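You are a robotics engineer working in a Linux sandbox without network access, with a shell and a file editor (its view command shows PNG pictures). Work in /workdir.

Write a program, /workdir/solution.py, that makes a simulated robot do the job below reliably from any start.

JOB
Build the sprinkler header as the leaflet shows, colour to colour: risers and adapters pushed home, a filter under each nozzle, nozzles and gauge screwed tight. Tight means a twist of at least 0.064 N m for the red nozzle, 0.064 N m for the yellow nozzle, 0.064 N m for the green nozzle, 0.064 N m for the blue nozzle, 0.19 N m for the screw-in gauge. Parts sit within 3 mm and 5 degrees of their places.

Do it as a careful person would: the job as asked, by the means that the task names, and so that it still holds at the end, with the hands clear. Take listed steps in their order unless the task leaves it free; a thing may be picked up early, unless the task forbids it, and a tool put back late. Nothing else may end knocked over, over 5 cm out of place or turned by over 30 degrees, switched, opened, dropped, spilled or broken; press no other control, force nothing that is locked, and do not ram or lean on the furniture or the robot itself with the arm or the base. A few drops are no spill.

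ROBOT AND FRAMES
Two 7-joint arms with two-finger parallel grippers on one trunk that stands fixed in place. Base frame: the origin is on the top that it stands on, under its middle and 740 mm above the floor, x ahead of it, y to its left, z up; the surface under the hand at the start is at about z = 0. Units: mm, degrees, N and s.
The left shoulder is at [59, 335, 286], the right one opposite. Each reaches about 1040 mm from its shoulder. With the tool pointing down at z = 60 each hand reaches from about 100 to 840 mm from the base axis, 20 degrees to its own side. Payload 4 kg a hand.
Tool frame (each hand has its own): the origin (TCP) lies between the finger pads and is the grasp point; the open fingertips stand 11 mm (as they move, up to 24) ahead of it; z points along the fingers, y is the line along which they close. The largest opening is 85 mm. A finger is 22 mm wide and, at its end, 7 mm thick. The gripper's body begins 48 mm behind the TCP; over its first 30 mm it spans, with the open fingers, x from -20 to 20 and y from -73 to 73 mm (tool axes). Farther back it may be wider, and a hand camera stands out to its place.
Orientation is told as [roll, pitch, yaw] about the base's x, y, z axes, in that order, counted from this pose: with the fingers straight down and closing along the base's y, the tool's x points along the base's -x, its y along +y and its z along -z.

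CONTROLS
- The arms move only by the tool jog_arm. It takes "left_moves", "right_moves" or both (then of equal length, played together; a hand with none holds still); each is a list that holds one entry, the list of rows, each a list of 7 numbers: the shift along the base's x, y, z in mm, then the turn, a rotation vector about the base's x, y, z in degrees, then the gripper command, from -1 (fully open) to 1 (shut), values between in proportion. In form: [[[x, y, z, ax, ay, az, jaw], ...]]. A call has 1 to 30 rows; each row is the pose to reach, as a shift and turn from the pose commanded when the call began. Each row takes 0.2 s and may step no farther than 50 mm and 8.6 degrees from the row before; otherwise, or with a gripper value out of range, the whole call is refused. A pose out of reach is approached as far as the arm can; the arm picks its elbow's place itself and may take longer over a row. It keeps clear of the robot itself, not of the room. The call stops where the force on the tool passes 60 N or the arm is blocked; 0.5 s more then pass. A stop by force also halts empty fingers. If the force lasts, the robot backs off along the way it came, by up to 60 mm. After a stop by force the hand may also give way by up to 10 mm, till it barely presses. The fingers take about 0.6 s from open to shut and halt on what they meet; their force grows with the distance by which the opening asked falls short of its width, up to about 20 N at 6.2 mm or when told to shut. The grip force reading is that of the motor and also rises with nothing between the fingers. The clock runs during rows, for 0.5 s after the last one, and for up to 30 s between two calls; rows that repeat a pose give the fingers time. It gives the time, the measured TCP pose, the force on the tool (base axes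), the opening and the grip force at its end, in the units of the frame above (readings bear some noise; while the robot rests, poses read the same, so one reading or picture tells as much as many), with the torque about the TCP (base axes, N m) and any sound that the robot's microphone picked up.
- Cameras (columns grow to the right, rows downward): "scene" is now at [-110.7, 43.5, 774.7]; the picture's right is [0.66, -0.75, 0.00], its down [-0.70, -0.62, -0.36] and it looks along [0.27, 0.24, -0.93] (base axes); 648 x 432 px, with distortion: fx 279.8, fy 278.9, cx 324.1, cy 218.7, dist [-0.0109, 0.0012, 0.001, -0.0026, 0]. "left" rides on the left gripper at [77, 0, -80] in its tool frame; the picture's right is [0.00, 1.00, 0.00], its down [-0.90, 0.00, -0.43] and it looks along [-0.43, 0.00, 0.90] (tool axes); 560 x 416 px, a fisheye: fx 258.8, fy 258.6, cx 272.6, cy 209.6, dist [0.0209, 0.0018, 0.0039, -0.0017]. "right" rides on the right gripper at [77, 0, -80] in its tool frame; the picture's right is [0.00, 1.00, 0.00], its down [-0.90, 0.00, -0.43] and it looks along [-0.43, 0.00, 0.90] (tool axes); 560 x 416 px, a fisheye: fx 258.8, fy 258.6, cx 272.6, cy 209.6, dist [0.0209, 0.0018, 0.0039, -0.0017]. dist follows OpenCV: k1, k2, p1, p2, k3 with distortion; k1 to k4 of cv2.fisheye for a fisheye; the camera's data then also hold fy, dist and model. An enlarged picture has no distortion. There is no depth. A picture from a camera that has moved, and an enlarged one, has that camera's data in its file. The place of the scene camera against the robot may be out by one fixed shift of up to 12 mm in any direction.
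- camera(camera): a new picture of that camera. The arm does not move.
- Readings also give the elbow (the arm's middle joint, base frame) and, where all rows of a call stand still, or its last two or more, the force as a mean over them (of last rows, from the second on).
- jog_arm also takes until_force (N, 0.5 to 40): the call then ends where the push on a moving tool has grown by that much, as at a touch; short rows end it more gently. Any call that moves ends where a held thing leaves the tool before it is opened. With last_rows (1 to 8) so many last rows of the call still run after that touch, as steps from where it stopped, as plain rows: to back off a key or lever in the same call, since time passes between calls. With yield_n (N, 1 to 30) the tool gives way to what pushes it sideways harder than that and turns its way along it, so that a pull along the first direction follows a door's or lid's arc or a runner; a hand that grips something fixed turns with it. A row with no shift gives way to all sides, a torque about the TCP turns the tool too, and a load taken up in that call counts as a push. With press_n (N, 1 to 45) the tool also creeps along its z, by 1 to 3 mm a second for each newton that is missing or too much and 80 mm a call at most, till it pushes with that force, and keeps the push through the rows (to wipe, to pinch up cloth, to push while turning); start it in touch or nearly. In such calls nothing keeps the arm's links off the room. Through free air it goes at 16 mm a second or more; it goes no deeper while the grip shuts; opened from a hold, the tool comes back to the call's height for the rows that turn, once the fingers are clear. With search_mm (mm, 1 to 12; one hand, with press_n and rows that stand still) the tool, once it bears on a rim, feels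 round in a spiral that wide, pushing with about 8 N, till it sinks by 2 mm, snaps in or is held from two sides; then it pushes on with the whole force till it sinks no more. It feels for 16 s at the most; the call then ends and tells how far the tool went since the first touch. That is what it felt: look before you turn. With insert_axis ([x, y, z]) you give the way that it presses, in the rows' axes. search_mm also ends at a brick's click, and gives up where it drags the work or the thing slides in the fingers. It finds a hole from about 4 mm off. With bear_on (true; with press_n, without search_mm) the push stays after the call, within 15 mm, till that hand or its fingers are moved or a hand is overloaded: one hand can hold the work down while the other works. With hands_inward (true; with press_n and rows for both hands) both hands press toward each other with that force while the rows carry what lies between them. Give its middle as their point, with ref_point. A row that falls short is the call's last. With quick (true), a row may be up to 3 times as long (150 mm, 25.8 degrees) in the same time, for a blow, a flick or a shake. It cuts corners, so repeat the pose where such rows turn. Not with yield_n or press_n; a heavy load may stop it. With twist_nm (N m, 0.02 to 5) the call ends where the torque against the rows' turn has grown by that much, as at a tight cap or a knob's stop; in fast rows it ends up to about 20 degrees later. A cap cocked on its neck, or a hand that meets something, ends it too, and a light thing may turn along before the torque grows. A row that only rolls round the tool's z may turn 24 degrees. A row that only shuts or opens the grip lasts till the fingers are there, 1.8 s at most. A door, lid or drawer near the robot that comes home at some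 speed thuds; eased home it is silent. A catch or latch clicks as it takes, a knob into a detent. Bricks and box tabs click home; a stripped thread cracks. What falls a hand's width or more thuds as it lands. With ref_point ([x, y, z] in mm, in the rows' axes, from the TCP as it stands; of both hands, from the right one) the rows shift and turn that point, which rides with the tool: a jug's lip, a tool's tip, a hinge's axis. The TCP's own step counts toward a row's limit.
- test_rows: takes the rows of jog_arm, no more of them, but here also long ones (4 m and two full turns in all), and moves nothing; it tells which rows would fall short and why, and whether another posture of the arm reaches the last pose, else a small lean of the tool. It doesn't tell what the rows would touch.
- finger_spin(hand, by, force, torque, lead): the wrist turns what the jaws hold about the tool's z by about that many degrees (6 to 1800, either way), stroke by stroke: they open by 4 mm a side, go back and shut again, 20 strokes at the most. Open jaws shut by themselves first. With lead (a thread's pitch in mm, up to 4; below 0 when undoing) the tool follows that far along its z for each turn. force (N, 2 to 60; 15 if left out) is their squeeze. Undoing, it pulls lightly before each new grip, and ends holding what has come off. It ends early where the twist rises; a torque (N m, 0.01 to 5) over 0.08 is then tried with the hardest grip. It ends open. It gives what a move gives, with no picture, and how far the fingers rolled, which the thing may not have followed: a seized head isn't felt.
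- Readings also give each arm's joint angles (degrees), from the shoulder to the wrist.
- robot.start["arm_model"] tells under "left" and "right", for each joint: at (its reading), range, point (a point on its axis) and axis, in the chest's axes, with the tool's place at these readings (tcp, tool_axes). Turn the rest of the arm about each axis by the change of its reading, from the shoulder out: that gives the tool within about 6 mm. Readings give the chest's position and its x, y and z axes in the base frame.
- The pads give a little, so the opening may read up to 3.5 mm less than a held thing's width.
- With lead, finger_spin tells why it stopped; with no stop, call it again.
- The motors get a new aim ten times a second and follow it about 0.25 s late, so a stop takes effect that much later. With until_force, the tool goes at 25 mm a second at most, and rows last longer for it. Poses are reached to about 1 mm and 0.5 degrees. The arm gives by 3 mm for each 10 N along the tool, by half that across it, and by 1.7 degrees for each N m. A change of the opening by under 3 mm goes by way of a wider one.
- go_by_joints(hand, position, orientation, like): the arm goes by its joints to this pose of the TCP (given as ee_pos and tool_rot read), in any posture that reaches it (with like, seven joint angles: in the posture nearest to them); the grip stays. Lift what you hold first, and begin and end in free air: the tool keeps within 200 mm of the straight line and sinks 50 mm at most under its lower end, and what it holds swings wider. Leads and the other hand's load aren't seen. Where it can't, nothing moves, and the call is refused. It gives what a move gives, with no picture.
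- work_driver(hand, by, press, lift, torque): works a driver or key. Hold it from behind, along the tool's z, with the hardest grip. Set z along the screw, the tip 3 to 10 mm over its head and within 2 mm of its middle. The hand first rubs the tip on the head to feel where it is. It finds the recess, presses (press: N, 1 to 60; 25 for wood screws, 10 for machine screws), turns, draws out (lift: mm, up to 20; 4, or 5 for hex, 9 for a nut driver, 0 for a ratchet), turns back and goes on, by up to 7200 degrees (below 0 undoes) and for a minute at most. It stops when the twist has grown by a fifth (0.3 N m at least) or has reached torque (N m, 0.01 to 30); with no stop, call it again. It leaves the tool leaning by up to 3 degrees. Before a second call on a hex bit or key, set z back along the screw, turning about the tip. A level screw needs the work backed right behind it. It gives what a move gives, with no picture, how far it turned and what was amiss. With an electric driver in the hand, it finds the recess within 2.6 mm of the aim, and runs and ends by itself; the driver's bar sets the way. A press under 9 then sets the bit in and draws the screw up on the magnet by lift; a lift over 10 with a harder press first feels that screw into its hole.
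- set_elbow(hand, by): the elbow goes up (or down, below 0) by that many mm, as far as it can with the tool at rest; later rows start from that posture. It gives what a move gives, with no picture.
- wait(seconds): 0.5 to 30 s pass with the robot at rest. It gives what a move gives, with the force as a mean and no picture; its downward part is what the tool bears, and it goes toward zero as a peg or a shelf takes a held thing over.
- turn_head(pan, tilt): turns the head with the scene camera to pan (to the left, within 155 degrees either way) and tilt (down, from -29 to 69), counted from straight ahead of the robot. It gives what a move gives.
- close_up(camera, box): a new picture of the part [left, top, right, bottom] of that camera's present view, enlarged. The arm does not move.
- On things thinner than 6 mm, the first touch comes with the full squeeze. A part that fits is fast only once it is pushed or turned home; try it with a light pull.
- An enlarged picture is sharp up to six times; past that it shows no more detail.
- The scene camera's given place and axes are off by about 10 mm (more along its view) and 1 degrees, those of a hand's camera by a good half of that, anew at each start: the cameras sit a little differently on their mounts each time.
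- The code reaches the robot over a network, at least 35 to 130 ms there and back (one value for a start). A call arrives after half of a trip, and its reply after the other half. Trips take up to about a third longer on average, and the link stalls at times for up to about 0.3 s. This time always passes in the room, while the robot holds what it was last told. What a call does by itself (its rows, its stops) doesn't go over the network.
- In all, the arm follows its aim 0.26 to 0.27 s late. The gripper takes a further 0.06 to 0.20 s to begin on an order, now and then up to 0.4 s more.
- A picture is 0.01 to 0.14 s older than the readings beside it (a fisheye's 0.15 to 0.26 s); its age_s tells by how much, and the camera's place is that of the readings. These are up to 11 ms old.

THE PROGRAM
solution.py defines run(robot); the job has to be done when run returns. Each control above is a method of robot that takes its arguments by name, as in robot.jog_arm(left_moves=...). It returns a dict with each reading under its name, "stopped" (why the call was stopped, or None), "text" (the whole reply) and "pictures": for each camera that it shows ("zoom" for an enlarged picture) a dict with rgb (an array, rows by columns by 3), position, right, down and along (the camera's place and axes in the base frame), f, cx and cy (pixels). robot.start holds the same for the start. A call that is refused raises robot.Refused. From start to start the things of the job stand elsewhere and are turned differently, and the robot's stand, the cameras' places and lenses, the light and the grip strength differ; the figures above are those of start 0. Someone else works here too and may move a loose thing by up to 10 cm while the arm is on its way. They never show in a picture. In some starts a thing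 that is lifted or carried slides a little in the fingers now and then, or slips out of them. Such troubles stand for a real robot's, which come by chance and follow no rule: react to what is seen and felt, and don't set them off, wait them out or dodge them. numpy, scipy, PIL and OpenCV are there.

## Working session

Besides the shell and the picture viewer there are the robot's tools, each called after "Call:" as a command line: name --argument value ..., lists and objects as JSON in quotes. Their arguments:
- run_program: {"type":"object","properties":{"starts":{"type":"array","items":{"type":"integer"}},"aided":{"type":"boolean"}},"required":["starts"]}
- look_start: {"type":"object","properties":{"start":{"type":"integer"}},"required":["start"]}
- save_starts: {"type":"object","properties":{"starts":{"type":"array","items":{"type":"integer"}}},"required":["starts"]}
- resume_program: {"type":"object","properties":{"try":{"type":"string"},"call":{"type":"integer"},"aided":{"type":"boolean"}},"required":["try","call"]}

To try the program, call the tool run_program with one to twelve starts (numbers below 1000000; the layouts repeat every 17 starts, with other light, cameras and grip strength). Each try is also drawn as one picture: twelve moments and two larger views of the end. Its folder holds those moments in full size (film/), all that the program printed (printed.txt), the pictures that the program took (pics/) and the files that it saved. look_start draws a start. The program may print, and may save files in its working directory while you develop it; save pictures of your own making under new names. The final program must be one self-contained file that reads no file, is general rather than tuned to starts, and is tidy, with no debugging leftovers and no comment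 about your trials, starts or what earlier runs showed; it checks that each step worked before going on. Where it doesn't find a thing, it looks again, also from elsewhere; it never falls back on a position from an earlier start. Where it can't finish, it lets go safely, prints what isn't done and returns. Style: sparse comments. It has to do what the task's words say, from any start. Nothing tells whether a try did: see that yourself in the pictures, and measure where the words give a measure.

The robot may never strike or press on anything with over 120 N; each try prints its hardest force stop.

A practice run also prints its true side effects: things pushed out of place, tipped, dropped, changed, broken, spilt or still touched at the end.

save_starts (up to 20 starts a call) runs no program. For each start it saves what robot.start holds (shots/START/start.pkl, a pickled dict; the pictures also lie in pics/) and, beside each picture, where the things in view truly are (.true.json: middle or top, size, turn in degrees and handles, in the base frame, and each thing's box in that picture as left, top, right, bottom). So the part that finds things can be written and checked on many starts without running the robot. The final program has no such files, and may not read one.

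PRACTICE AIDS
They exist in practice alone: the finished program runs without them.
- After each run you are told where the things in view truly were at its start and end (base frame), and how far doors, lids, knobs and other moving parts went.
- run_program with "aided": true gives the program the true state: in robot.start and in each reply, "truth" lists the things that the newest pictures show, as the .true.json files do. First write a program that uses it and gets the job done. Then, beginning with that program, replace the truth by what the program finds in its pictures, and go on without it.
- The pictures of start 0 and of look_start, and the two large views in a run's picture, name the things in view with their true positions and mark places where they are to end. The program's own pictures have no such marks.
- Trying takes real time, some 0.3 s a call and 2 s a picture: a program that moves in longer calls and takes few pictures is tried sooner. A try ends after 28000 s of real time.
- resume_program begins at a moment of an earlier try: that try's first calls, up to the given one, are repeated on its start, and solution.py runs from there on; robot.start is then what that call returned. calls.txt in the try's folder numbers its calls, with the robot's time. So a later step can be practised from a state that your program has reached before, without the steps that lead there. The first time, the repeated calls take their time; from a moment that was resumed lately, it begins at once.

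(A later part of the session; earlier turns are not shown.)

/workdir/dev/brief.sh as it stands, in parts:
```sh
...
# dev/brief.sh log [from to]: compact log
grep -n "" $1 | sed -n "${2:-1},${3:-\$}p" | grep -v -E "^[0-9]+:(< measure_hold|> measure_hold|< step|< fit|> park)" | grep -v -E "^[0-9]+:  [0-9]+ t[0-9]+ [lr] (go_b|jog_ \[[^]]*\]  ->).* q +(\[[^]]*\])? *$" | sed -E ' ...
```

View /tmp/m.png

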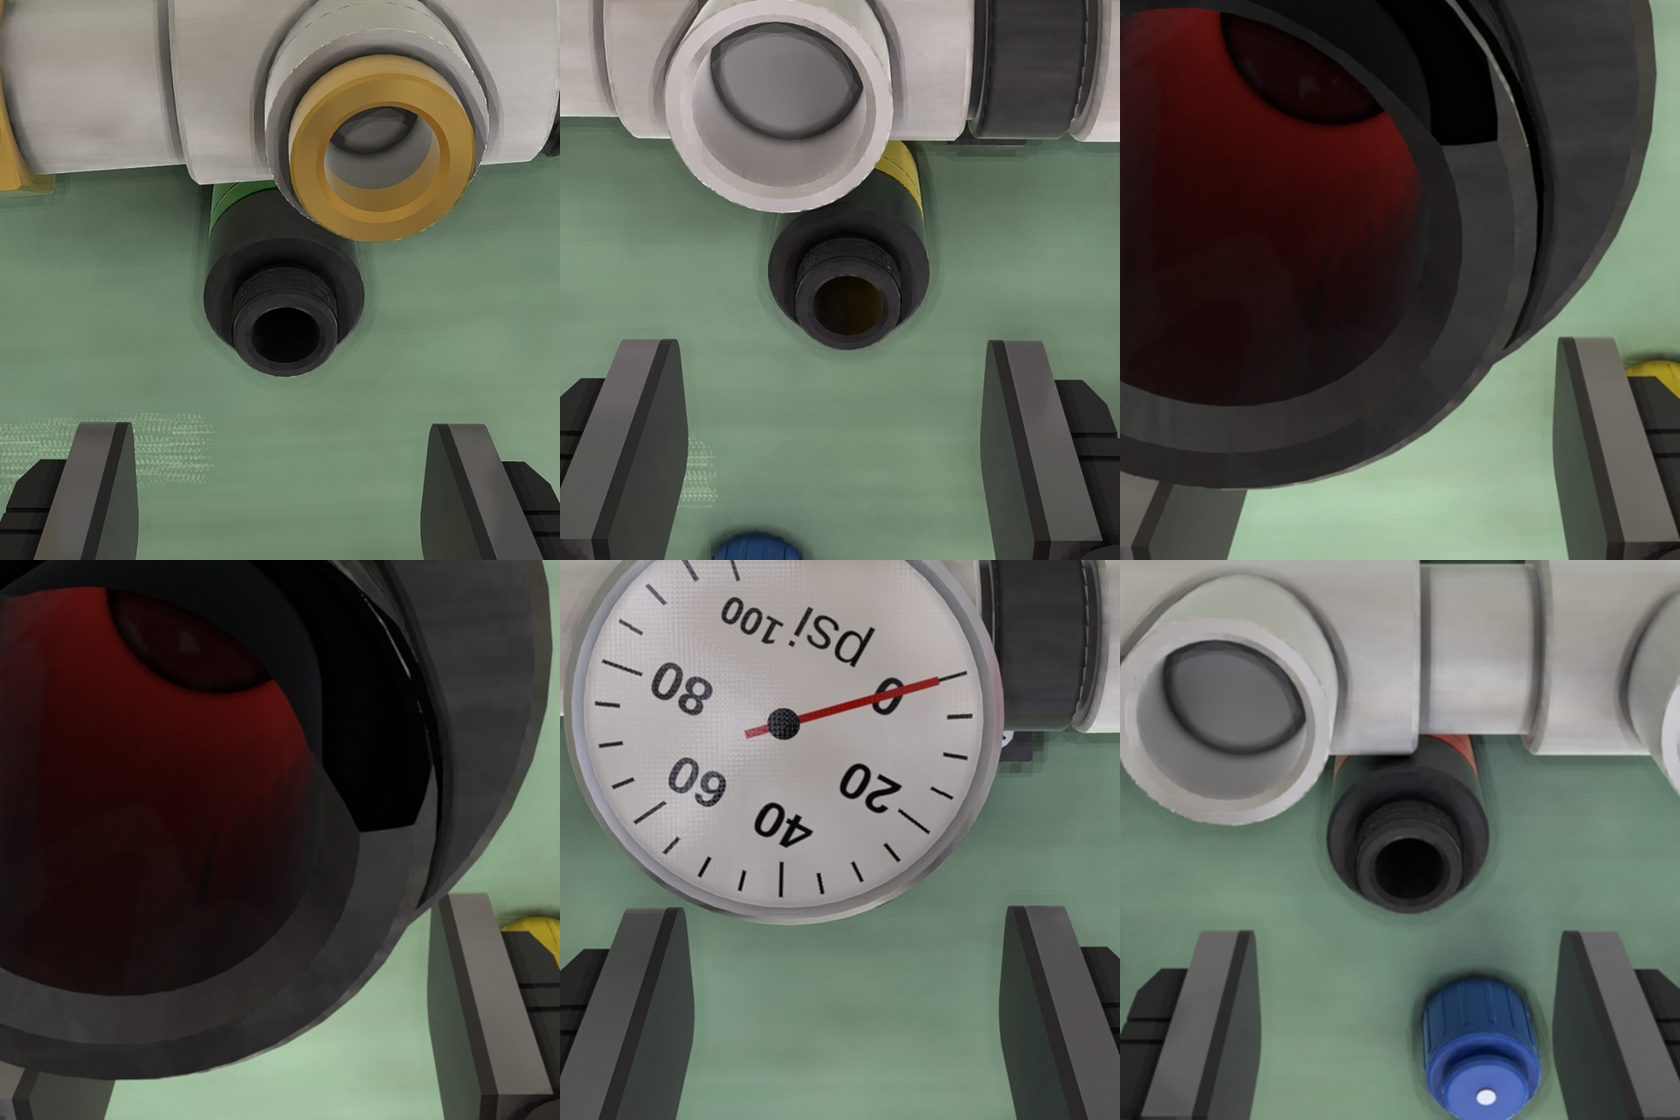

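```bash
cd /workdir; p(){ echo "=== $1"; sed -n "$2,$3p" runs/022_start$1/log.txt | sed -E 's/ +/ /g; s/\[ /[/g; s/ cpu[0-9]+//' | cut -c1-210; }; p 2 770 803; p 13 320 345; p 16 228 262
```

```text
=== 2
 515 camera right [([181.0, 181.0, 13.0], 0)]
 516 close_up right [([181.0, 181.0, 13.0], 0)]
 match refine M([181.3 181.1 0. ] ax[0.0, 0.0, 1.0] e0.69 p1.02 r0.72 s1.43)
 517 t1127 r jog_ [-0.6 -0.1 0. 0. 0. -0. 0.1] -> [181. 181.7 91.2] [0. 0. 20.] F [0.7 -0.2 -1.1] gap 38.5 q 
 518 t1128 r jog_ [0.3 -0.6 -1.7 0. 0. 0. 0.1] -> [181.4 180.8 88.7] [0. 0. 20.] F [0.5 0.6 -1. ] gap 38.5 q 
 519 t1129 r jog_ [-0.1 0.3 0.8 0. 0. 0. 0.1] -> [181.6 181. 89.9] [0. 0. 20.] F [-0.7 -0.8 -0.1] gap 38.5 q 
 520 t1132 r jog_ [0. 0. -58.2 0. 0. 0. 0.1] {'until_force': 8} -> [181.9 180.5 30.8] [0. 0. 20.] F [0.3 0.2 0.7] gap 38.5 q 
 521 t1134 r jog_ [-0.6 0.6 0.5 0. 0. 0. 0.1] -> [181. 181.5 31.2] [0. 0. 20.] F [0.1 0.2 0.9] gap 38.5 q 
 522 t1134 r jog_ [0.3 -0.4 0.1 0. 0. 0. 0.1] -> [181.6 180.5 31.3] [0. 0. 20.] F [-0.7 0.1 0.1] gap 38.5 q 
 523 t1135 r jog_ [-0.3 0.6 0. 0. 0. 0. 0.1] -> [181.2 181.5 31.5] [0. 0. 20.] F [0. 0. -0.1] gap 38.5 q 
 524 t1136 r jog_ [0. 0. 0. 0. 0. 0. 1.] -> [181.2 181.4 31.4] [0. 0. 20.] F [-0.5 0.2 0.2] gap 24.1 q 
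 525 close_up right [([181.0, 181.0, 13.0], 0)]
 seen Hold([-0. -0. 31.4] lean0.0) -> [M([181.2 182.1 0. ] ax[0.0, -0.0, 1.0] e0.64 p0.84 r0.72 s1.14) Hold([-0.3 0.5 31.4] lean0.0)]
 526 t1138 r jog_ [0. 0. 25. 0. 0. 0. 1.] -> [180.8 182.7 56. ] [0. 0. 20.] F [0.3 0.6 -0.4] gap 24.1 q 
> fit right 2
> hover right [249.7 80.1 159.3] 13.20 2
 527 t1140 r jog_ [0. 0. 120. 0. 0. 0. 1.] -> [180.9 181.9 177.8] [0. 0. 20.] F [0. 0.2 -0.4] gap 0.3 q stopped in row 5 (right hand): the held thing left the tool; the commanded pose is now the measured one ['
! hover: the right arm stopped on its way (stopped in row 5 (right hand): the held thing left the tool; the commanded pose is now the measured one)
! fit: the right arm stopped on its way (stopped in row 5 (right hand): the held thing left the tool; the commanded pose is now the measured one)
! step: the right arm stopped on its way (stopped in row 5 (right hand): the held thing left the tool; the commanded pose is now the measured one)
> recover
 528 t1142 r jog_ [0. 0. 0. 0. 0. 0. 0.7] -> [180.9 181.9 177.8] [0. 0. 20.] F [0.2 -0.6 -1. ] gap 13.7 q 
> step nozzle yellow 2
> search yellow nozzle
 529 t1143 r go_b -> [164.1 177.2 204.3] [-0. 0. 15.] F [-0.1 -0.2 -0.3] gap 13.7 q [77 33 -2 80 1 67 116] 
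 530 camera right [([142.0, 69.0, 12.0], 90)]
 put yellow nozzle [143.5 68.3 0. ] [0.0, 0.0, 1.0] 
< suspects [[143.3 67.8 12.1]]
 531 close_up right [([142.0, 69.0, 12.0], 90)]
 match identify M([138.1 75.1 12.1] ax[0.56, -0.83, 0.0] e0.50 p0.94 r0.00 s0.94)
 put yellow nozzle [138.1 75.1 12.1] [0.56, -0.83, 0.0] 
> stand_aside yellow nozzle 2
< stand_aside False
! step: the yellow nozzle cannot be reached
=== 13
 216 t846 l go_b -> [313.4 370. 172.6] [0. 0. 165.] F [0.2 -0.3 0.7] gap 41.7 q [-3 5 7 131 -1 45 26] 
 217 camera left [([314.0, 371.0, 70.0], 0)]
 218 close_up left [([314.0, 371.0, 70.0], 0)]
 match refine M([313.5 370.9 10. ] ax[0.0, 0.0, 1.0] e0.59 p0.92 r0.81 s1.30)
 219 t853 l jog_ [0.1 0.9 -0.1 0.2 0. 0. 0. ] -> [313.5 370.5 172.6] [-0. -0. 165.] F [-0.6 0.3 -0.4] gap 41.7 q 
 220 t857 l jog_ [0. 0. -47.5 0. 0. 0. 0. ] {'until_force': 8} -> [312.6 369.5 124.4] [-0. -0. 165.] F [-0.2 0.1 0.6] gap 41.7 q 
 221 t859 l jog_ [0.9 1.4 0.6 0. 0. 0. 0. ] -> [313.6 371.4 124.3] [-0. -0. 165.] F [0. -0.4 0.1] gap 41.7 q 
 222 t861 l jog_ [-0.1 -0.5 0.7 0. 0. 0. 0. ] -> [313.9 371.2 125.4] [-0. -0. 165.] F [0.7 -0.9 -0.3] gap 41.7 q 
 223 t863 l jog_ [-0.4 -0.3 -0.4 0. 0. 0. 0. ] -> [313.8 370.3 125.1] [-0. -0. 165.] F [0.3 -0.8 1.4] gap 41.7 q 
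 224 t866 l jog_ [0. 0. 0. 0. 0. 0. 1.] -> [313.8 370.3 125.1] [-0. -0. 165.] F [0.1 0.2 0.1] gap 27.1 q 
 225 close_up left [([314.0, 371.0, 70.0], 1)]
 seen Hold([-0. -0. 115.1] lean-0.2) -> [M([313.3 369.8 10. ] ax[-0.0, -0.0, 1.0] e0.50 p0.87 r0.76 s1.09) Hold([0. 0.8 115.1] lean-0.2)]
 226 t870 l jog_ [0. 0. 25. 0. 0. 0. 1.] -> [312.7 370.4 150.6] [-0. -0. 165.] F [0.8 -0.3 0.7] gap 27.1 q 
> fit left 4
> hover left [249.2 -60.1 47.5] 17.50 4
 227 t872 l jog_ [0. 0. 40. 0. 0. 0. 1.] -> [312. 370.6 191.5] [-0. -0. 165.] F [0.6 -0.7 -0.7] gap 27.1 q 
 228 t877 l go_b -> [254. -56.3 225.3] [0. 0. 165.] F [0.1 0.2 -0.1] gap 0.0 q [62 21 -1 96 0 63 -48] stopped (left hand): the held thing left the tool; the commanded pose is now the measured one ['stopped (lef
! hover: the left arm did not arrive (stopped (left hand): the held thing left the tool; the commanded pose is now the measured one)
! fit: the left arm did not arrive (stopped (left hand): the held thing left the tool; the commanded pose is now the measured one)
! step: the left arm did not arrive (stopped (left hand): the held thing left the tool; the commanded pose is now the measured one)
> recover
 229 t879 l jog_ [0. 0. 0. 0. 0. 0. 0.7] -> [253.9 -56. 225. ] [0. 0. 165.] F [-0.2 -0.6 0. ] gap 14.0 q 
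> step riser blue 4
> stands blue riser 4
 230 close_up left [([355.0, -46.0, 13.0], 88)]
 match M([249.1 -62.8 47.5] ax[0.0, 0.0, 1.0] e0.02 p0.41 r0.01 s0.02)
=== 16
 158 t464 r go_b -> [208.2 291.5 229.1] [-0. 0. 180.] F [0.3 0.6 -0.6] gap 38.2 q [76 50 -1 42 1 87 -77] 
 159 t466 r jog_ [0.5 -0.1 -139.6 -0.1 0.1 0.2 0.1] -> [208.8 290.8 90.9] [0. 0. -180.] F [-0.4 -0.2 0.1] gap 38.2 q 
 160 camera right [([208.0, 291.0, 13.0], 0)]
 161 close_up right [([208.0, 291.0, 13.0], 0)]
 match refine M([208.3 291. 0. ] ax[0.0, 0.0, 1.0] e0.63 p0.74 r0.86 s1.10)
 162 t475 r jog_ [-0.4 -0.4 0. -0. -0. -0. 0.1] -> [208. 290.3 90.2] [0. 0. -180.] F [1. -0.4 -0.5] gap 38.2 q 
 163 t477 r jog_ [0.3 0.7 -0.7 0. 0. 0. 0.1] -> [209.5 291.8 89.9] [0. 0. -180.] F [-0.2 -0.2 -0.2] gap 38.2 q 
 164 t479 r jog_ [-1.2 -0.8 -0.4 0. 0. 0. 0.1] -> [207.9 290.2 89.7] [0. 0. -180.] F [-0.4 -0.6 0.1] gap 38.2 q 
 165 t481 r jog_ [0.4 0.8 -0.2 0. 0. 0. 0.1] -> [208.4 290.9 88.4] [0. 0. -180.] F [-0.1 -0.3 0. ] gap 38.2 q 
 166 t485 r jog_ [0. 0. -58.2 0. 0. 0. 0.1] {'until_force': 8} -> [208.7 292. 30.6] [0. 0. -180.] F [0.9 -0.2 -0.2] gap 38.2 q 
 167 t487 r jog_ [-0.4 -1. 0.7 0. 0. 0. 0.1] -> [208.1 291.1 30.9] [0. 0. -180.] F [-1. -0.3 -0.5] gap 38.2 q 
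 168 t489 r jog_ [0. 0. 0. 0. 0. 0. 1.] -> [208.2 291. 30.7] [0. 0. -180.] F [0.2 -0.8 0.9] gap 24.5 q 
 169 close_up right [([208.0, 291.0, 13.0], 0)]
 seen Hold([0.1 -0. 30.7] lean0.0) -> [M([208.1 291.1 0. ] ax[0.0, 0.0, 1.0] e0.49 p0.28 r0.89 s0.38) Hold([-0.1 -0.1 30.7] lean0.0)]
 170 t493 r jog_ [0. 0. 25. 0. 0. 0. 1.] -> [208.1 291.3 57.7] [0. 0. -180.] F [0.4 0.6 0.1] gap 24.5 q 
> set_down right [139.8 160.1 0. ]
> hover right [139.8 160.1 0. ] 0.00
 171 t495 r jog_ [0. 0. 40. 0. 0. 0. 1.] -> [208.1 289.7 97.5] [0. 0. -180.] F [-0.1 -0.2 0.8] gap 24.5 q 
 172 t499 r go_b -> [181.7 248.9 98. ] [0. 0. -153.] F [0.5 -0.2 0.6] gap 0.0 q [78 49 0 70 0 60 -52] stopped (right hand): the held thing left the tool; the commanded pose is now the measured one ['stopped (ri
! hover: the right arm did not arrive (stopped (right hand): the held thing left the tool; the commanded pose is now the measured one)
! set_down: the right arm did not arrive (stopped (right hand): the held thing left the tool; the commanded pose is now the measured one)
! stand_aside: the right arm did not arrive (stopped (right hand): the held thing left the tool; the commanded pose is now the measured one)
> recover
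 173 t501 r jog_ [0. 0. 0. 0. 0. 0. 0.7] -> [182.1 248.9 97.7] [0. 0. -153.] F [0. 0.1 0.4] gap 13.9 q 
> search blue nozzle
 174 t503 r jog_ [0. 0. 80. 0. 0. 0. 0.7] -> [181.9 250. 176.8] [-0. 0. -153.] F [0.2 -0.1 0.3] gap 13.9 q 
 175 t505 r go_b -> [198.5 255.3 204.2] [-0. 0. -165.] F [-0.3 -0.7 -0.3] gap 13.9 q [77 44 0 59 0 76 -62] 
 176 camera right [([224.0, 367.0, 12.0], 90)]
< suspects [[219.9 367.3 15.4]]
 177 close_up right [([224.0, 367.0, 12.0], 90)]
 match identify M([229.9 362.4 12.1] ax[-0.75, 0.66, 0.0] e0.47 p0.77 r0.00 s0.73)
 put blue nozzle [229.9 362.4 12.1] [-0.75, 0.66, 0.0] 
> stand_aside blue nozzle 4
< stand_aside False
> step gauge None 0
```

```bash
cd /workdir; p(){ echo "=== $1"; sed -n "$2,$3p" runs/022_start$1/log.txt | sed -E 's/ +/ /g; s/\[ /[/g; s/ cpu[0-9]+//' | cut -c1-210; }; p 12 545 562; p 12 628 712; p 0 822 845;  p 0 890 915
```

```text
=== 12
> step adapter yellow 2
> pick Plan(52 right yellow adapter lean0 sp14 f[0. 0. 43.] at[179.1 180.2 43. ] to[250.1 280.2 115.5])
 366 t1329 r jog_ [0. 0. 0. 0. 0. 0. 0.] -> [320.2 -519.8 400.3] [-0. -0. 40.] F [-0.2 -0.6 0.6] gap 41.1 q 
> park left <<run_path>.Blocks object at 0x7f007dc75010>
 367 t1334 l go_b -> [239.9 700.1 400.1] [-0. 0. -120.] F [0.2 0.7 0. ] gap 41.2 q [-63 13 2 74 0 93 5] 
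 368 t1340 r go_b -> [179.3 180.2 211.6] [0. 0. -155.] F [-0.2 0.4 0.2] gap 41.1 q [76 34 -2 78 1 68 -52] 
 369 t1343 r jog_ [-0.2 -0. -120.1 0.1 0. -0. 0. ] -> [177. 180.5 92. ] [0. 0. -155.] F [0.5 0.2 -0.7] gap 41.1 q 
 370 camera right [([180.0, 181.0, 24.0], 0)]
 371 close_up right [([180.0, 181.0, 24.0], 0)]
 match refine M([179.6 180.6 0. ] ax[0.0, 0.0, 1.0] e0.59 p0.99 r0.52 s1.17)
 372 t1349 r jog_ [0.5 0.5 0. -0. 0. 0. 0. ] -> [177.9 181.4 91.8] [0. 0. -155.] F [-0.3 -0.1 -0.8] gap 41.1 q 
 373 t1351 r jog_ [1.7 -0.8 -0.3 0. 0. 0. 0. ] -> [180.6 180.3 91.9] [0. 0. -155.] F [-0.1 -0.2 -0.6] gap 41.1 q 
 374 t1353 r jog_ [-1. 0.3 -0.4 0. 0. 0. 0. ] -> [179.6 181.1 90.7] [0. 0. -155.] F [0.2 -0.4 0. ] gap 41.1 q 
 375 t1354 r jog_ [0. -0.5 0.8 0. 0. 0. 0. ] -> [180.4 180.2 91.9] [0. 0. -155.] F [0.2 -0.1 -1.4] gap 41.1 q 
 376 t1358 r jog_ [0. 0. -48.5 0. 0. 0. 0. ] {'until_force': 8} -> [180.5 181.2 63.7] [0. 0. -155.] F [0. -1. 0.1] gap 41.1 q stopped in row 9 (right hand): the force on the tool changed by as much as was asked
! pick: the fingers missed the yellow adapter
! step: the fingers missed the yellow adapter
> recover
=== 12
 418 close_up left [([278.0, 512.0, 24.0], 0)]
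 match refine M([276.7 511.2 -0. ] ax[0.0, 0.0, 1.0] e0.54 p0.96 r0.79 s1.28)
 419 t1496 l jog_ [-0. 0.7 0.5 -0. -0.1 -0.2 0. ] -> [277.8 511.4 91.1] [-0. 0. -150.] F [0.8 0.7 -0.3] gap 41.2 q 
 420 t1498 l jog_ [-1.1 -0.2 0.4 0. 0. 0. 0. ] -> [276.3 511.4 92.3] [-0. 0. -150.] F [-0.5 -0.2 1.1] gap 41.2 q 
 421 t1500 l jog_ [0.4 -0.2 -0.8 0. 0. 0. 0. ] -> [277.1 510.5 91. ] [-0. -0. -150.] F [0.6 -0.2 0.1] gap 41.2 q 
 422 t1502 l jog_ [-0.4 0.7 0.5 0. 0. 0. 0. ] -> [276.6 511.6 92.3] [-0. 0. -150.] F [0.7 0.4 0.3] gap 41.2 q 
 423 t1505 l jog_ [0. 0. -48.5 0. 0. 0. 0. ] {'until_force': 8} -> [275.5 511. 43.7] [-0. -0. -150.] F [-0.3 -0.1 0.6] gap 41.2 q 
 424 t1507 l jog_ [1.2 0.2 -0.7 0. 0. 0. 0. ] -> [277. 511. 43.6] [-0. 0. -150.] F [0. 0.3 -0.3] gap 41.2 q 
 425 t1509 l jog_ [-0.3 0.2 -0.6 0. 0. 0. 0. ] -> [277. 511. 43.7] [-0. 0. -150.] F [0.1 1.2 -0.3] gap 41.2 q 
 426 t1511 l jog_ [-0.3 0.2 -0.7 0. 0. 0. 0. ] -> [277.4 511.1 42.2] [-0. -0. -150.] F [0.4 0.1 -0.5] gap 41.2 q 
 427 t1513 l jog_ [0. 0. 0. 0. 0. 0. 1.] -> [277.4 511.1 42.3] [-0. 0. -150.] F [0.2 0.2 0. ] gap 27.2 q 
 428 close_up left [([278.0, 511.0, 24.0], 0)]
 seen Hold([-0.6 -0. 42.3] lean0.0) -> [M([276.3 510.8 -0. ] ax[0.0, -0.0, 1.0] e0.54 p0.96 r0.78 s1.27) Hold([-1.2 -0.2 42.3] lean0.0)]
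 429 t1517 l jog_ [0. 0. 25. 0. 0. 0. 1.] -> [277.5 512.2 66.5] [-0. 0. -150.] F [0.6 0.4 0.3] gap 27.2 q 
> fit left 3
> hover left [250. 210.2 133.5] 15.00 3
 430 t1519 l jog_ [0. 0. 60. 0. 0. 0. 1.] -> [277.8 511.7 124.2] [-0. 0. -150.] F [0.4 -0.1 0.1] gap 27.2 q 
 431 t1524 l go_b -> [261.9 222. 229.8] [0. 0. -150.] F [-0.7 0. 0.3] gap 0.2 q [22 -5 -5 127 0 58 -57] stopped (left hand): the held thing left the tool; the commanded pose is now the measured one ['heard: thu
! hover: the left arm did not arrive (stopped (left hand): the held thing left the tool; the commanded pose is now the measured one)
! fit: the left arm did not arrive (stopped (left hand): the held thing left the tool; the commanded pose is now the measured one)
! step: the left arm did not arrive (stopped (left hand): the held thing left the tool; the commanded pose is now the measured one)
> recover
 432 t1526 l jog_ [0. 0. 0. 0. 0. 0. 0.7] -> [262.1 222.2 230. ] [0. 0. -150.] F [0.3 0.5 0.7] gap 13.9 q 
> step adapter green 3
> stands green adapter 3
 433 close_up left [([306.0, 235.0, 13.0], 91)]
 match M([256. 211. 133.5] ax[0.0, 0.0, 1.0] e0.06 p0.39 r0.03 s0.05)
 434 t1534 l go_b -> [244.5 228. 262.8] [0. 0. 105.] F [0.9 0.1 0.1] gap 13.9 q [29 -10 1 124 0 66 46] 
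 435 camera left [([306.0, 235.0, 13.0], 91)]
 436 close_up left [([306.0, 235.0, 13.0], 91)]
 match M([251.5 211. 133.5] ax[0.0, 0.0, 1.0] e0.04 p0.27 r0.13 s0.04)
 437 t1540 l go_b -> [240.6 225.9 262.7] [0. 0. 120.] F [-0.3 0.1 0. ] gap 13.9 q [27 -11 -2 125 0 66 31] 
 438 camera left [([306.0, 235.0, 13.0], 91)]
 439 close_up left [([306.0, 235.0, 13.0], 91)]
 match M([251.9 211.6 133.5] ax[0.0, 0.0, 1.0] e0.02 p0.20 r0.19 s0.04)
 440 t1551 l go_b -> [241.8 193.9 262.6] [0. 0. -120.] F [0.6 -0.2 0. ] gap 13.9 q [34 -8 -2 123 0 65 -96] 
 441 camera left [([306.0, 235.0, 13.0], 91)]
 442 close_up left [([306.0, 235.0, 13.0], 91)]
 match M([250.9 208.1 133.5] ax[0.0, 0.0, 1.0] e0.06 p0.29 r0.18 s0.07)
< stands False
> search green adapter
 443 t1557 l go_b -> [265.8 239.7 205.2] [-0. 0. -105.] F [0.6 0.2 -0.1] gap 13.9 q [28 -3 4 131 0 53 -99] 
 444 camera left [([306.0, 235.0, 13.0], 91)]
< suspects [[297.2 244.9 13.3]]
 445 close_up left [([306.0, 235.0, 13.0], 91)]
 match identify M([290.5 253.5 13.3] ax[0.66, -0.75, 0.0] e0.55 p0.98 r0.00 s1.08)
 put green adapter [290.5 253.5 13.3] [0.66, -0.75, 0.0] 
> stand_aside green adapter 3
< detour Plan(149 right green adapter lean75 sp14 f[-30.8 0. 24.8] at[314.2 226.1 29.2] to[20.1 180.2 0. ])
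> pick Plan(149 right green adapter lean75 sp14 f[-30.8 0. 24.8] at[314.2 226.1 29.2] to[20.1 180.2 0. ])
 446 t1594 r jog_ [0. 0. 0. 0. 0. 0. 0.] -> [320. -519.9 400. ] [0. -0. 80.] F [0.4 0.9 -0.4] gap 41.2 q 
> park left <<run_path>.Blocks object at 0x7f007dcc40b0>
 447 t1600 l go_b -> [319.9 700. 399.5] [0. -0. -100.] F [-0.6 -0.1 0.3] gap 13.9 q [-56 19 -1 66 0 95 -25] 
 448 t1605 r go_b -> [313.7 226.6 291.6] [-0. -15. 131.] F [0.3 0.1 -0.1] gap 41.2 q [58 40 -1 54 -14 82 -106] 
 449 t1608 r jog_ [0.5 -0.5 -200.1 0. 0.1 0.1 0. ] -> [314. 223.8 92.3] [-0. -15. 131.] F [-0.3 0.4 -1. ] gap 41.2 q 
 450 camera right [([306.0, 235.0, 13.0], 91)]
 451 close_up right [([306.0, 235.0, 13.0], 91)]
 match refine M([290.2 252.8 13.3] ax[0.66, -0.75, 0.0] e0.51 p0.99 r0.64 s1.13)
 452 t1615 r jog_ [-0.2 -0.6 0. 0. -0. -0. 0. ] -> [313.9 223.5 91.6] [-0. -15. 131.] F [0.2 0.2 -0.2] gap 41.2 q 
 453 t1617 r jog_ [0.1 2. -0.1 0. 0. 0. 0. ] -> [314. 226.4 91.5] [-0. -15. 131.] F [0.6 -0.1 0.5] gap 41.2 q 
 454 t1619 r jog_ [-0. -0.9 0. 0. 0. 0. 0. ] -> [314.1 225.1 91.6] [-0. -15. 131.] F [0.6 -0.3 -0.4] gap 41.2 q 
 455 t1623 r jog_ [0. 0. -62.3 0. 0. 0. 0. ] {'until_force': 8} -> [315.1 227. 29.1] [-0. -15. 131.] F [0.2 -0.2 0.2] gap 41.2 q 
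 456 t1625 r jog_ [-1.1 -1.5 0.1 0. 0. 0. 0. ] -> [314.5 225.3 28.7] [-0. -15. 131.] F [0.6 -0.5 -0.8] gap 41.2 q 
 457 t1627 r jog_ [-0.5 0.2 0.5 0. 0. 0. 0. ] -> [313.3 225.2 28.5] [-0. -15. 131.] F [1.2 0.5 0.5] gap 41.2 q 
 458 t1629 r jog_ [0.7 0.3 0.7 0. 0. 0. 0. ] -> [314. 226. 29.7] [-0. -15. 131.] F [-0.4 -0.6 -0.1] gap 41.2 q 
 459 t1631 r jog_ [0. 0. 0. 0. 0. 0. 1.] -> [314. 226.1 29.6] [-0. -15. 131.] F [0.5 0.1 0.4] gap 26.7 q 
 460 close_up right [([306.0, 235.0, 13.0], 91)]
 seen Hold([-30.4 0. 25. ] lean75.0) -> [M([290. 253.1 13.4] ax[0.66, -0.75, 0.0] e0.40 p0.54 r0.47 s0.48) Hold([-30.7 0.3 25. ] lean75.0)]
 461 t1635 r jog_ [0. 0. 25. 0. 0. 0. 1.] -> [313.7 224.6 55.5] [0. -15. 131.] F [-0.5 0.9 0.4] gap 26.7 q 
> set_down right [20.1 180.2 0. ]
> hover right [20.1 180.2 0. ] 0.00
! hover: no clear way for the right arm
! set_down: no clear way for the right arm
! stand_aside: no clear way for the right arm
! step: no clear way for the right arm
> recover
> step adapter green 3
> fit right 3
> hover right [250. 210.2 133.5] 15.00 3
! hover: no room to put the green adapter down
! fit: no room to put the green adapter down
! step: no room to put the green adapter down
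> recover
> step adapter green 3
> fit right 3
=== 0
> park left <<run_path>.Blocks object at 0x7fd502f05670>
 532 t1827 l go_b -> [319.9 700.3 399.8] [0. 0. 120.] F [-0.6 0.4 0.3] gap 27.6 q [-54 19 1 66 -1 95 116] 
 533 t1834 r go_b -> [100.2 201. 208.8] [0. 0. 150.] F [0.1 0.3 -0.7] gap 38.8 q [85 35 -1 76 1 69 -116] 
 534 t1837 r jog_ [0.5 0.3 -119.3 0.1 0. 0.1 0.1] -> [100.2 201.6 90.2] [0. 0. 150.] F [-0.3 0.6 0.5] gap 38.8 q 
 535 camera right [([101.0, 202.0, 13.0], 0)]
 536 close_up right [([101.0, 202.0, 13.0], 0)]
 match refine M([100.7 201.3 0. ] ax[0.0, 0.0, 1.0] e0.63 p0.94 r0.81 s1.36)
 537 t1842 r jog_ [-0. -0. 0. 0. 0. -0. 0.1] -> [100.3 201.7 90.5] [0. 0. 150.] F [0.2 0. 0.2] gap 38.8 q 
 538 t1843 r jog_ [0.4 -0.4 -1. 0. 0. 0. 0.1] -> [101. 201.1 89.5] [0. 0. 150.] F [0.7 1. 0.1] gap 38.8 q 
 539 t1848 r jog_ [0. 0. -58.2 0. 0. 0. 0.1] {'until_force': 8} -> [101.9 201. 31. ] [0. 0. 150.] F [0.1 0.2 -0.8] gap 38.8 q 
 540 t1850 r jog_ [-1.2 0.3 0.3 0. 0. 0. 0.1] -> [101. 201.8 30.9] [0. 0. 150.] F [0.4 0.1 0. ] gap 38.8 q 
 541 t1851 r jog_ [-0.3 -0.5 0.4 0. 0. 0. 0.1] -> [100.2 200.8 31.9] [0. 0. 150.] F [-0.3 0.8 0.8] gap 38.8 q 
 542 t1853 r jog_ [0.5 0.5 -0.6 0. 0. 0. 0.1] -> [101.3 201.5 30.5] [0. 0. 150.] F [0.7 -0.3 -0.3] gap 38.8 q 
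 543 t1855 r jog_ [0. 0. 0. 0. 0. 0. 1.] -> [101.2 201.5 30.6] [0. 0. 150.] F [-0.5 -0.7 0. ] gap 24.4 q 
 544 close_up right [([101.0, 202.0, 13.0], 0)]
 seen Hold([-0.3 0. 30.6] lean0.0) -> [M([100.3 201.4 0. ] ax[0.0, 0.0, 1.0] e0.58 p0.82 r0.88 s1.20) Hold([-0.7 0.5 30.6] lean0.0)]
 545 t1858 r jog_ [0. 0. 25. 0. 0. 0. 1.] -> [100.5 202.1 56.2] [0. 0. 150.] F [-0.6 -0.2 0.2] gap 24.4 q 
> fit right 1
> hover right [300.6 299.7 141.3] 13.20 1
! hover: no room to put the red nozzle down
! fit: no room to put the red nozzle down
! step: no room to put the red nozzle down
> recover
> step nozzle red 1
=== 0
! hover: no room to put the red nozzle down
! fit: no room to put the red nozzle down
! step: no room to put the red nozzle down
> recover
> set_down right [110.4 209.7 0. ]
> hover right [110.4 209.7 0. ] 0.00
 546 t1862 r jog_ [0. 0. 200. 0. 0. 0. 1.] -> [100.8 202.1 256.4] [0. 0. 150.] F [-0.4 0.5 0.8] gap 24.4 q 
 547 t1868 r go_b -> [110. 210.7 255.4] [0. 0. -125.] F [-0.6 0.3 0.5] gap 24.4 q [83 34 -2 68 2 78 -31] 
 548 t1870 r jog_ [0.3 -0.2 -158.8 0.1 0.2 0.2 1. ] -> [109.8 210.2 173.4] [-0. -0. -125.] F [0.2 -0.1 -0.3] gap 24.4 q ['right hand out of reach, approached as far as the arm can: row 4 (row 4: the arm would m
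! hover: the right arm stopped on its way (out of reach)
! set_down: the right arm stopped on its way (out of reach)
> recover
> set_down right [110.4 209.7 0. ]
> hover right [110.4 209.7 0. ] 0.00
 549 go_by_joints REFUSED it found no way there; nothing moved
! hover: the right arm cannot go there (it found no way there; nothing moved)
! set_down: the right arm cannot go there (it found no way there; nothing moved)
> recover
> set_down right [110.4 209.7 0. ]
> hover right [110.4 209.7 0. ] 0.00
 550 t1874 r go_b -> [110.3 210.2 96.4] [0. 0. -125.] F [-0.2 -0.2 0.2] gap 0.0 q [84 43 -1 83 1 54 -30] ['heard: thud']
> check_hold right
! check_hold: the red nozzle has slipped out
! hover: the red nozzle has slipped out
! set_down: the red nozzle has slipped out
> recover
```

```bash
cd /workdir; p(){ echo "=== $1"; sed -n "$2,$3p" runs/022_start$1/log.txt | sed -E 's/ +/ /g; s/\[ /[/g; s/ cpu[0-9]+//' | cut -c1-${W:-210}; }; p 12 563 572; W=600 p 0 898 898; W=600 p 14 762 762; grep -n "> step" runs/022_start1/log.txt | head -20 | tr '\n' ' '; W=170 p 1 800 850
```

```text
=== 12
> step adapter yellow 2
> search yellow adapter
 377 t1360 r jog_ [0. 0. 120. 0. 0. 0. 0.] -> [180.4 178.6 185.2] [-0. 0. -155.] F [0.4 -0.1 -0.2] gap 41.1 q 
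 378 t1362 r go_b -> [196. 184.5 203.7] [0. -0. -165.] F [-0.5 0.8 0.3] gap 41.1 q [75 35 1 77 0 68 -60] 
 379 camera right [([180.0, 181.0, 24.0], 0)]
 put yellow nozzle [180.6 60.5 0. ] [0.0, 0.0, 1.0] from [178.6 179.6 0. ]
 put yellow adapter [180.3 180.7 0. ] [0.0, 0.0, 1.0] 
< suspects [[180.3 180.7 10.6]]
 380 close_up right [([180.0, 181.0, 24.0], 0)]
 match identify M([180.3 181.7 0. ] ax[0.0, 0.0, 1.0] e0.49 p0.97 r0.37 s0.94)
=== 0
 548 t1870 r jog_ [0.3 -0.2 -158.8 0.1 0.2 0.2 1. ] -> [109.8 210.2 173.4] [-0. -0. -125.] F [0.2 -0.1 -0.3] gap 24.4 q ['right hand out of reach, approached as far as the arm can: row 4 (row 4: the arm would meet the other arm; short by 24.0 mm and 0.0 degrees)']
=== 14
 499 t1697 l jog_ [0.2 0.1 -140.4 -0.2 -0.1 0.3 0.1] -> [143.3 -236.6 184.7] [0. -0. 105.] F [-0.1 0.4 -0.1] gap 38.5 q ['left hand out of reach, approached as far as the arm can: row 2 (row 2: the arm would meet the other arm; short by 11.0 mm and 0.0 degrees)']
178:> step gauge None 0 cpu193 227:> step riser red 1 cpu214 270:> step riser yellow 2 cpu221 315:> step riser green 3 cpu228 359:> step riser blue 4 cpu234 403:> step adapter red 1 cpu240 459:> step adapter yellow 2 cpu254 506:> step adapter green 3 cpu260 551:> step adapter blue 4 cpu267 593:> step filter None 1 cpu273 636:> step filter None 2 cpu278 679:> step filter None 3 cpu283 727:> step filter None 4 cpu288 773:> step nozzle red 1 cpu292 838:> step nozzle red 1 cpu298 860:> step nozzle red 1 cpu299 882:> step nozzle red 1 cpu300 904:> step nozzle red 1 cpu301 926:> step nozzle red 1 cpu301 948:> step nozzle red 1 cpu302 === 1
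< follow [M([249.6 150.2 199.7] ax[-0.01, -0.0, 1.0] e0.57 p0.95 r0.89 s1.39) Hold([0.5 0.1 30.8] lean-0.4)]
< check_hold True
< hover R
 525 close_up left [([250.0, 151.0, 212.0], 0)]
 match M([249. 152. 124.5] ax[0.0, 0.0, 1.0] e0.55 p1.03 r0.00 s1.13)
> lower left [249. 152. 141.3] R 13.20 2.50
 526 t1794 l jog_ [-0.4 1.8 -40.2 -0.1 0.3 0.1 1. ] -> [247.2 152.3 191.4] [0. -0. -150.] F [0.3 -0.3 0.4] gap 23.9 q 
 527 t1796 l jog_ [1.3 -0.4 -1.1 0. 0. 0. 1. ] -> [249.8 151.6 189.9] [0. -0. -150.] F [-0.3 -0.2 0.4] gap 23.9 q 
 528 t1798 l jog_ [-1.3 0.3 0.4 0. 0. 0. 1. ] -> [249.6 151.6 190. ] [0. -0. -150.] F [-0.6 -0.6 -0.5] gap 23.9 q 
 529 t1799 l jog_ [-1.1 0.3 0.3 0. 0. 0. 1. ] -> [247.7 153. 190.1] [0. -0. -150.] F [-0.3 0.7 0.5] gap 23.9 q 
 530 t1803 l jog_ [0. 0. -24.2 0. 0. 0. 1. ] {'until_force': 4} -> [248.6 151.4 172.6] [0. -0. -150.] F [-0.6 -0.1 0.7] gap 23.9 q stopped in row 11 (left hand): the forc
 531 t1805 l jog_ [0.2 -1.1 0. 0. 0. 0. 1. ] -> [248.4 150.6 172.8] [0. -0. -150.] F [1.2 0.1 0.5] gap 23.9 q 
 532 t1807 l jog_ [0.5 -0.5 -0.2 0. 0. 0. 1. ] -> [248.4 150.6 172.8] [0. -0. -150.] F [1.8 0. 0.7] gap 23.9 q 
 533 t1809 l jog_ [0.5 -0.5 -0.2 0. 0. 0. 1. ] -> [248.4 150.6 172.8] [0. -0. -150.] F [1.1 -0.3 0.9] gap 23.9 q 
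> screw left red nozzle [249.3 150.3 136.5]
 534 t1859 l fing {'by': 720, 'force': 30, 'torque': 0.085, 'lead': 1.5} -> [248.2 150.4 169.8] [-0. 0. 30.] F [0.7 1. -0.1] gap 36.1 q [19 7 -26 130 4 44 102] ['fingers 
 535 t1925 l fing {'by': 720, 'force': 30, 'torque': 0.085, 'lead': 1.5} -> [250.2 150.7 170. ] [-1. 1. 31.] F [-0.4 0.8 0. ] gap 36.1 q [-22 25 -82 129 32 51 69] ['finge
 536 t1991 l fing {'by': 720, 'force': 30, 'torque': 0.085, 'lead': 1.5} -> [250. 150.6 174. ] [-1. -1. -120.] F [0. -0.4 -0.3] gap 37.2 q [-10 66 -115 128 56 92 176] ['f
 537 t1993 l jog_ [0. 0. 0. 0. 0. 0. 0.1] -> [250. 150.6 173.9] [-1. -1. -120.] F [-0.7 0. -1. ] gap 44.0 q 
 538 t1996 l jog_ [0. 0. 42.5 0. 0. 0. 0.1] -> [249.2 149.4 217.4] [-1. -1. -120.] F [0.3 0.1 -0.4] gap 38.0 q 
> stands red nozzle 1
 539 close_up left [([250.0, 151.0, 156.0], 1)]
 match M([247.7 146.8 136.5] ax[0.0, 0.0, 1.0] e0.49 p1.02 r0.85 s1.36)
< stands True
> tighten red nozzle 1
 540 t2000 l jog_ [0. 0. 0. 0. 0. 0. 0.1] -> [249.2 149.5 217.3] [-1. -1. -120.] F [0. 0. -0.4] gap 38.0 q 
 541 t2002 l jog_ [0. 0. 33.8 0. 0. 0. 0.1] -> [249.9 149.9 251.2] [-0. -1. -120.] F [0. -0.9 0.3] gap 38.0 q 
 542 t2011 l go_b -> [249.6 150.2 250.2] [-0. 0. 125.] F [0.4 -0.8 -0.4] gap 38.0 q [32 -2 -11 120 0 62 13] 
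 543 t2014 l jog_ [-0.3 0.1 -39.9 0.1 0.2 0.2 0.1] -> [247.6 152.1 210.5] [0. -0. 125.] F [0.1 -0.4 -0.2] gap 38.0 q 
 544 t2017 l jog_ [0. 0. -42.5 0. 0. 0. 0.1] {'until_force': 8} -> [249.5 150.1 167.9] [0. -0. 125.] F [-0.7 -0.4 -0.3] gap 38.0 q 
> screw left red nozzle [249.3 150.3 136.5]
 545 t2085 l fing {'by': 720, 'force': 30, 'torque': 0.085, 'lead': 1.5} -> [250.1 149.8 167.3] [-0. -0. 125.] F [0.9 0.6 0.2] gap 35.7 q [26 7 -19 129 4 44 7] ['fingers 
 546 t2138 l fing {'by': 720, 'force': 30, 'torque': 0.085, 'lead': 1.5} -> [249.8 149.9 168.2] [0. 0. -55.] F [0.2 0.7 -0.6] gap 36.7 q [-18 43 -96 128 47 67 131] ['fing
 547 t2199 l fing {'by': 720, 'force': 30, 'torque': 0.085, 'lead': 1.5} -> [251.5 148.8 167.6] [-0. -0. -55.] F [-0.7 0.7 0. ] gap 36.7 q [-18 44 -97 128 48 67 131] ['fi
 548 t2202 l jog_ [0. 0. 0. 0. 0. 0. 0.1] -> [251.5 148.8 167.6] [-0. -0. -55.] F [-0.1 0.1 -0.4] gap 38.6 q 
 549 t2204 l jog_ [0. 0. 42.5 0. 0. 0. 0.1] -> [251.6 149.5 211.1] [-0. -0. -55.] F [0.6 0.5 1.3] gap 38.6 q 
! step: the red nozzle is not home
> recover
> step nozzle red 1
> stands red nozzle 1
 550 close_up left [([251.0, 150.0, 156.0], 0)]
 match M([253.4 146.5 136.5] ax[0.0, 0.0, 1.0] e0.48 p1.03 r0.82 s1.33)
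< stands True
> tighten red nozzle 1
 551 t2208 l jog_ [0. 0. 0. 0. 0. 0. 0.1] -> [251.6 149.5 211. ] [-0. -0. -55.] F [0.6 -0.3 0. ] gap 38.6 q 
 552 t2210 l jog_ [0. 0. 60. 0. 0. 0. 0.1] -> [253.4 150.2 271. ] [-0. -0. -55.] F [-0.3 -0.2 0.8] gap 38.6 q 
 553 t2219 l go_b -> [249.5 150.5 269.8] [-0. 0. 125.] F [-0.9 0.7 0.1] gap 38.6 q [41 -4 -2 117 0 66 12] 
 554 t2221 l jog_ [-0.2 -0.2 -59.5 -0. 0.2 0.1 0.1] -> [249.3 150.2 212.1] [0. -0. 125.] F [0.3 1.4 -0.6] gap 38.6 q 
 555 t2228 l jog_ [0. 0. -42.5 0. 0. 0. 0.1] {'until_force': 8} -> [249.8 149.5 167.2] [0. -0. 125.] F [0.2 -0.2 0.3] gap 38.6 q 
 556 t2229 l jog_ [-0.5 0.8 0.6 0. 0. 0. 0.1] -> [249. 150.4 168.4] [0. -0. 125.] F [-0.4 0.2 0.5] gap 38.6 q 
 557 t2231 l jog_ [0.3 -0.1 -0.6 0. 0. 0. 0.1] -> [250.1 150.4 168. ] [0. -0. 125.] F [0.5 0. 0. ] gap 38.6 q 
```

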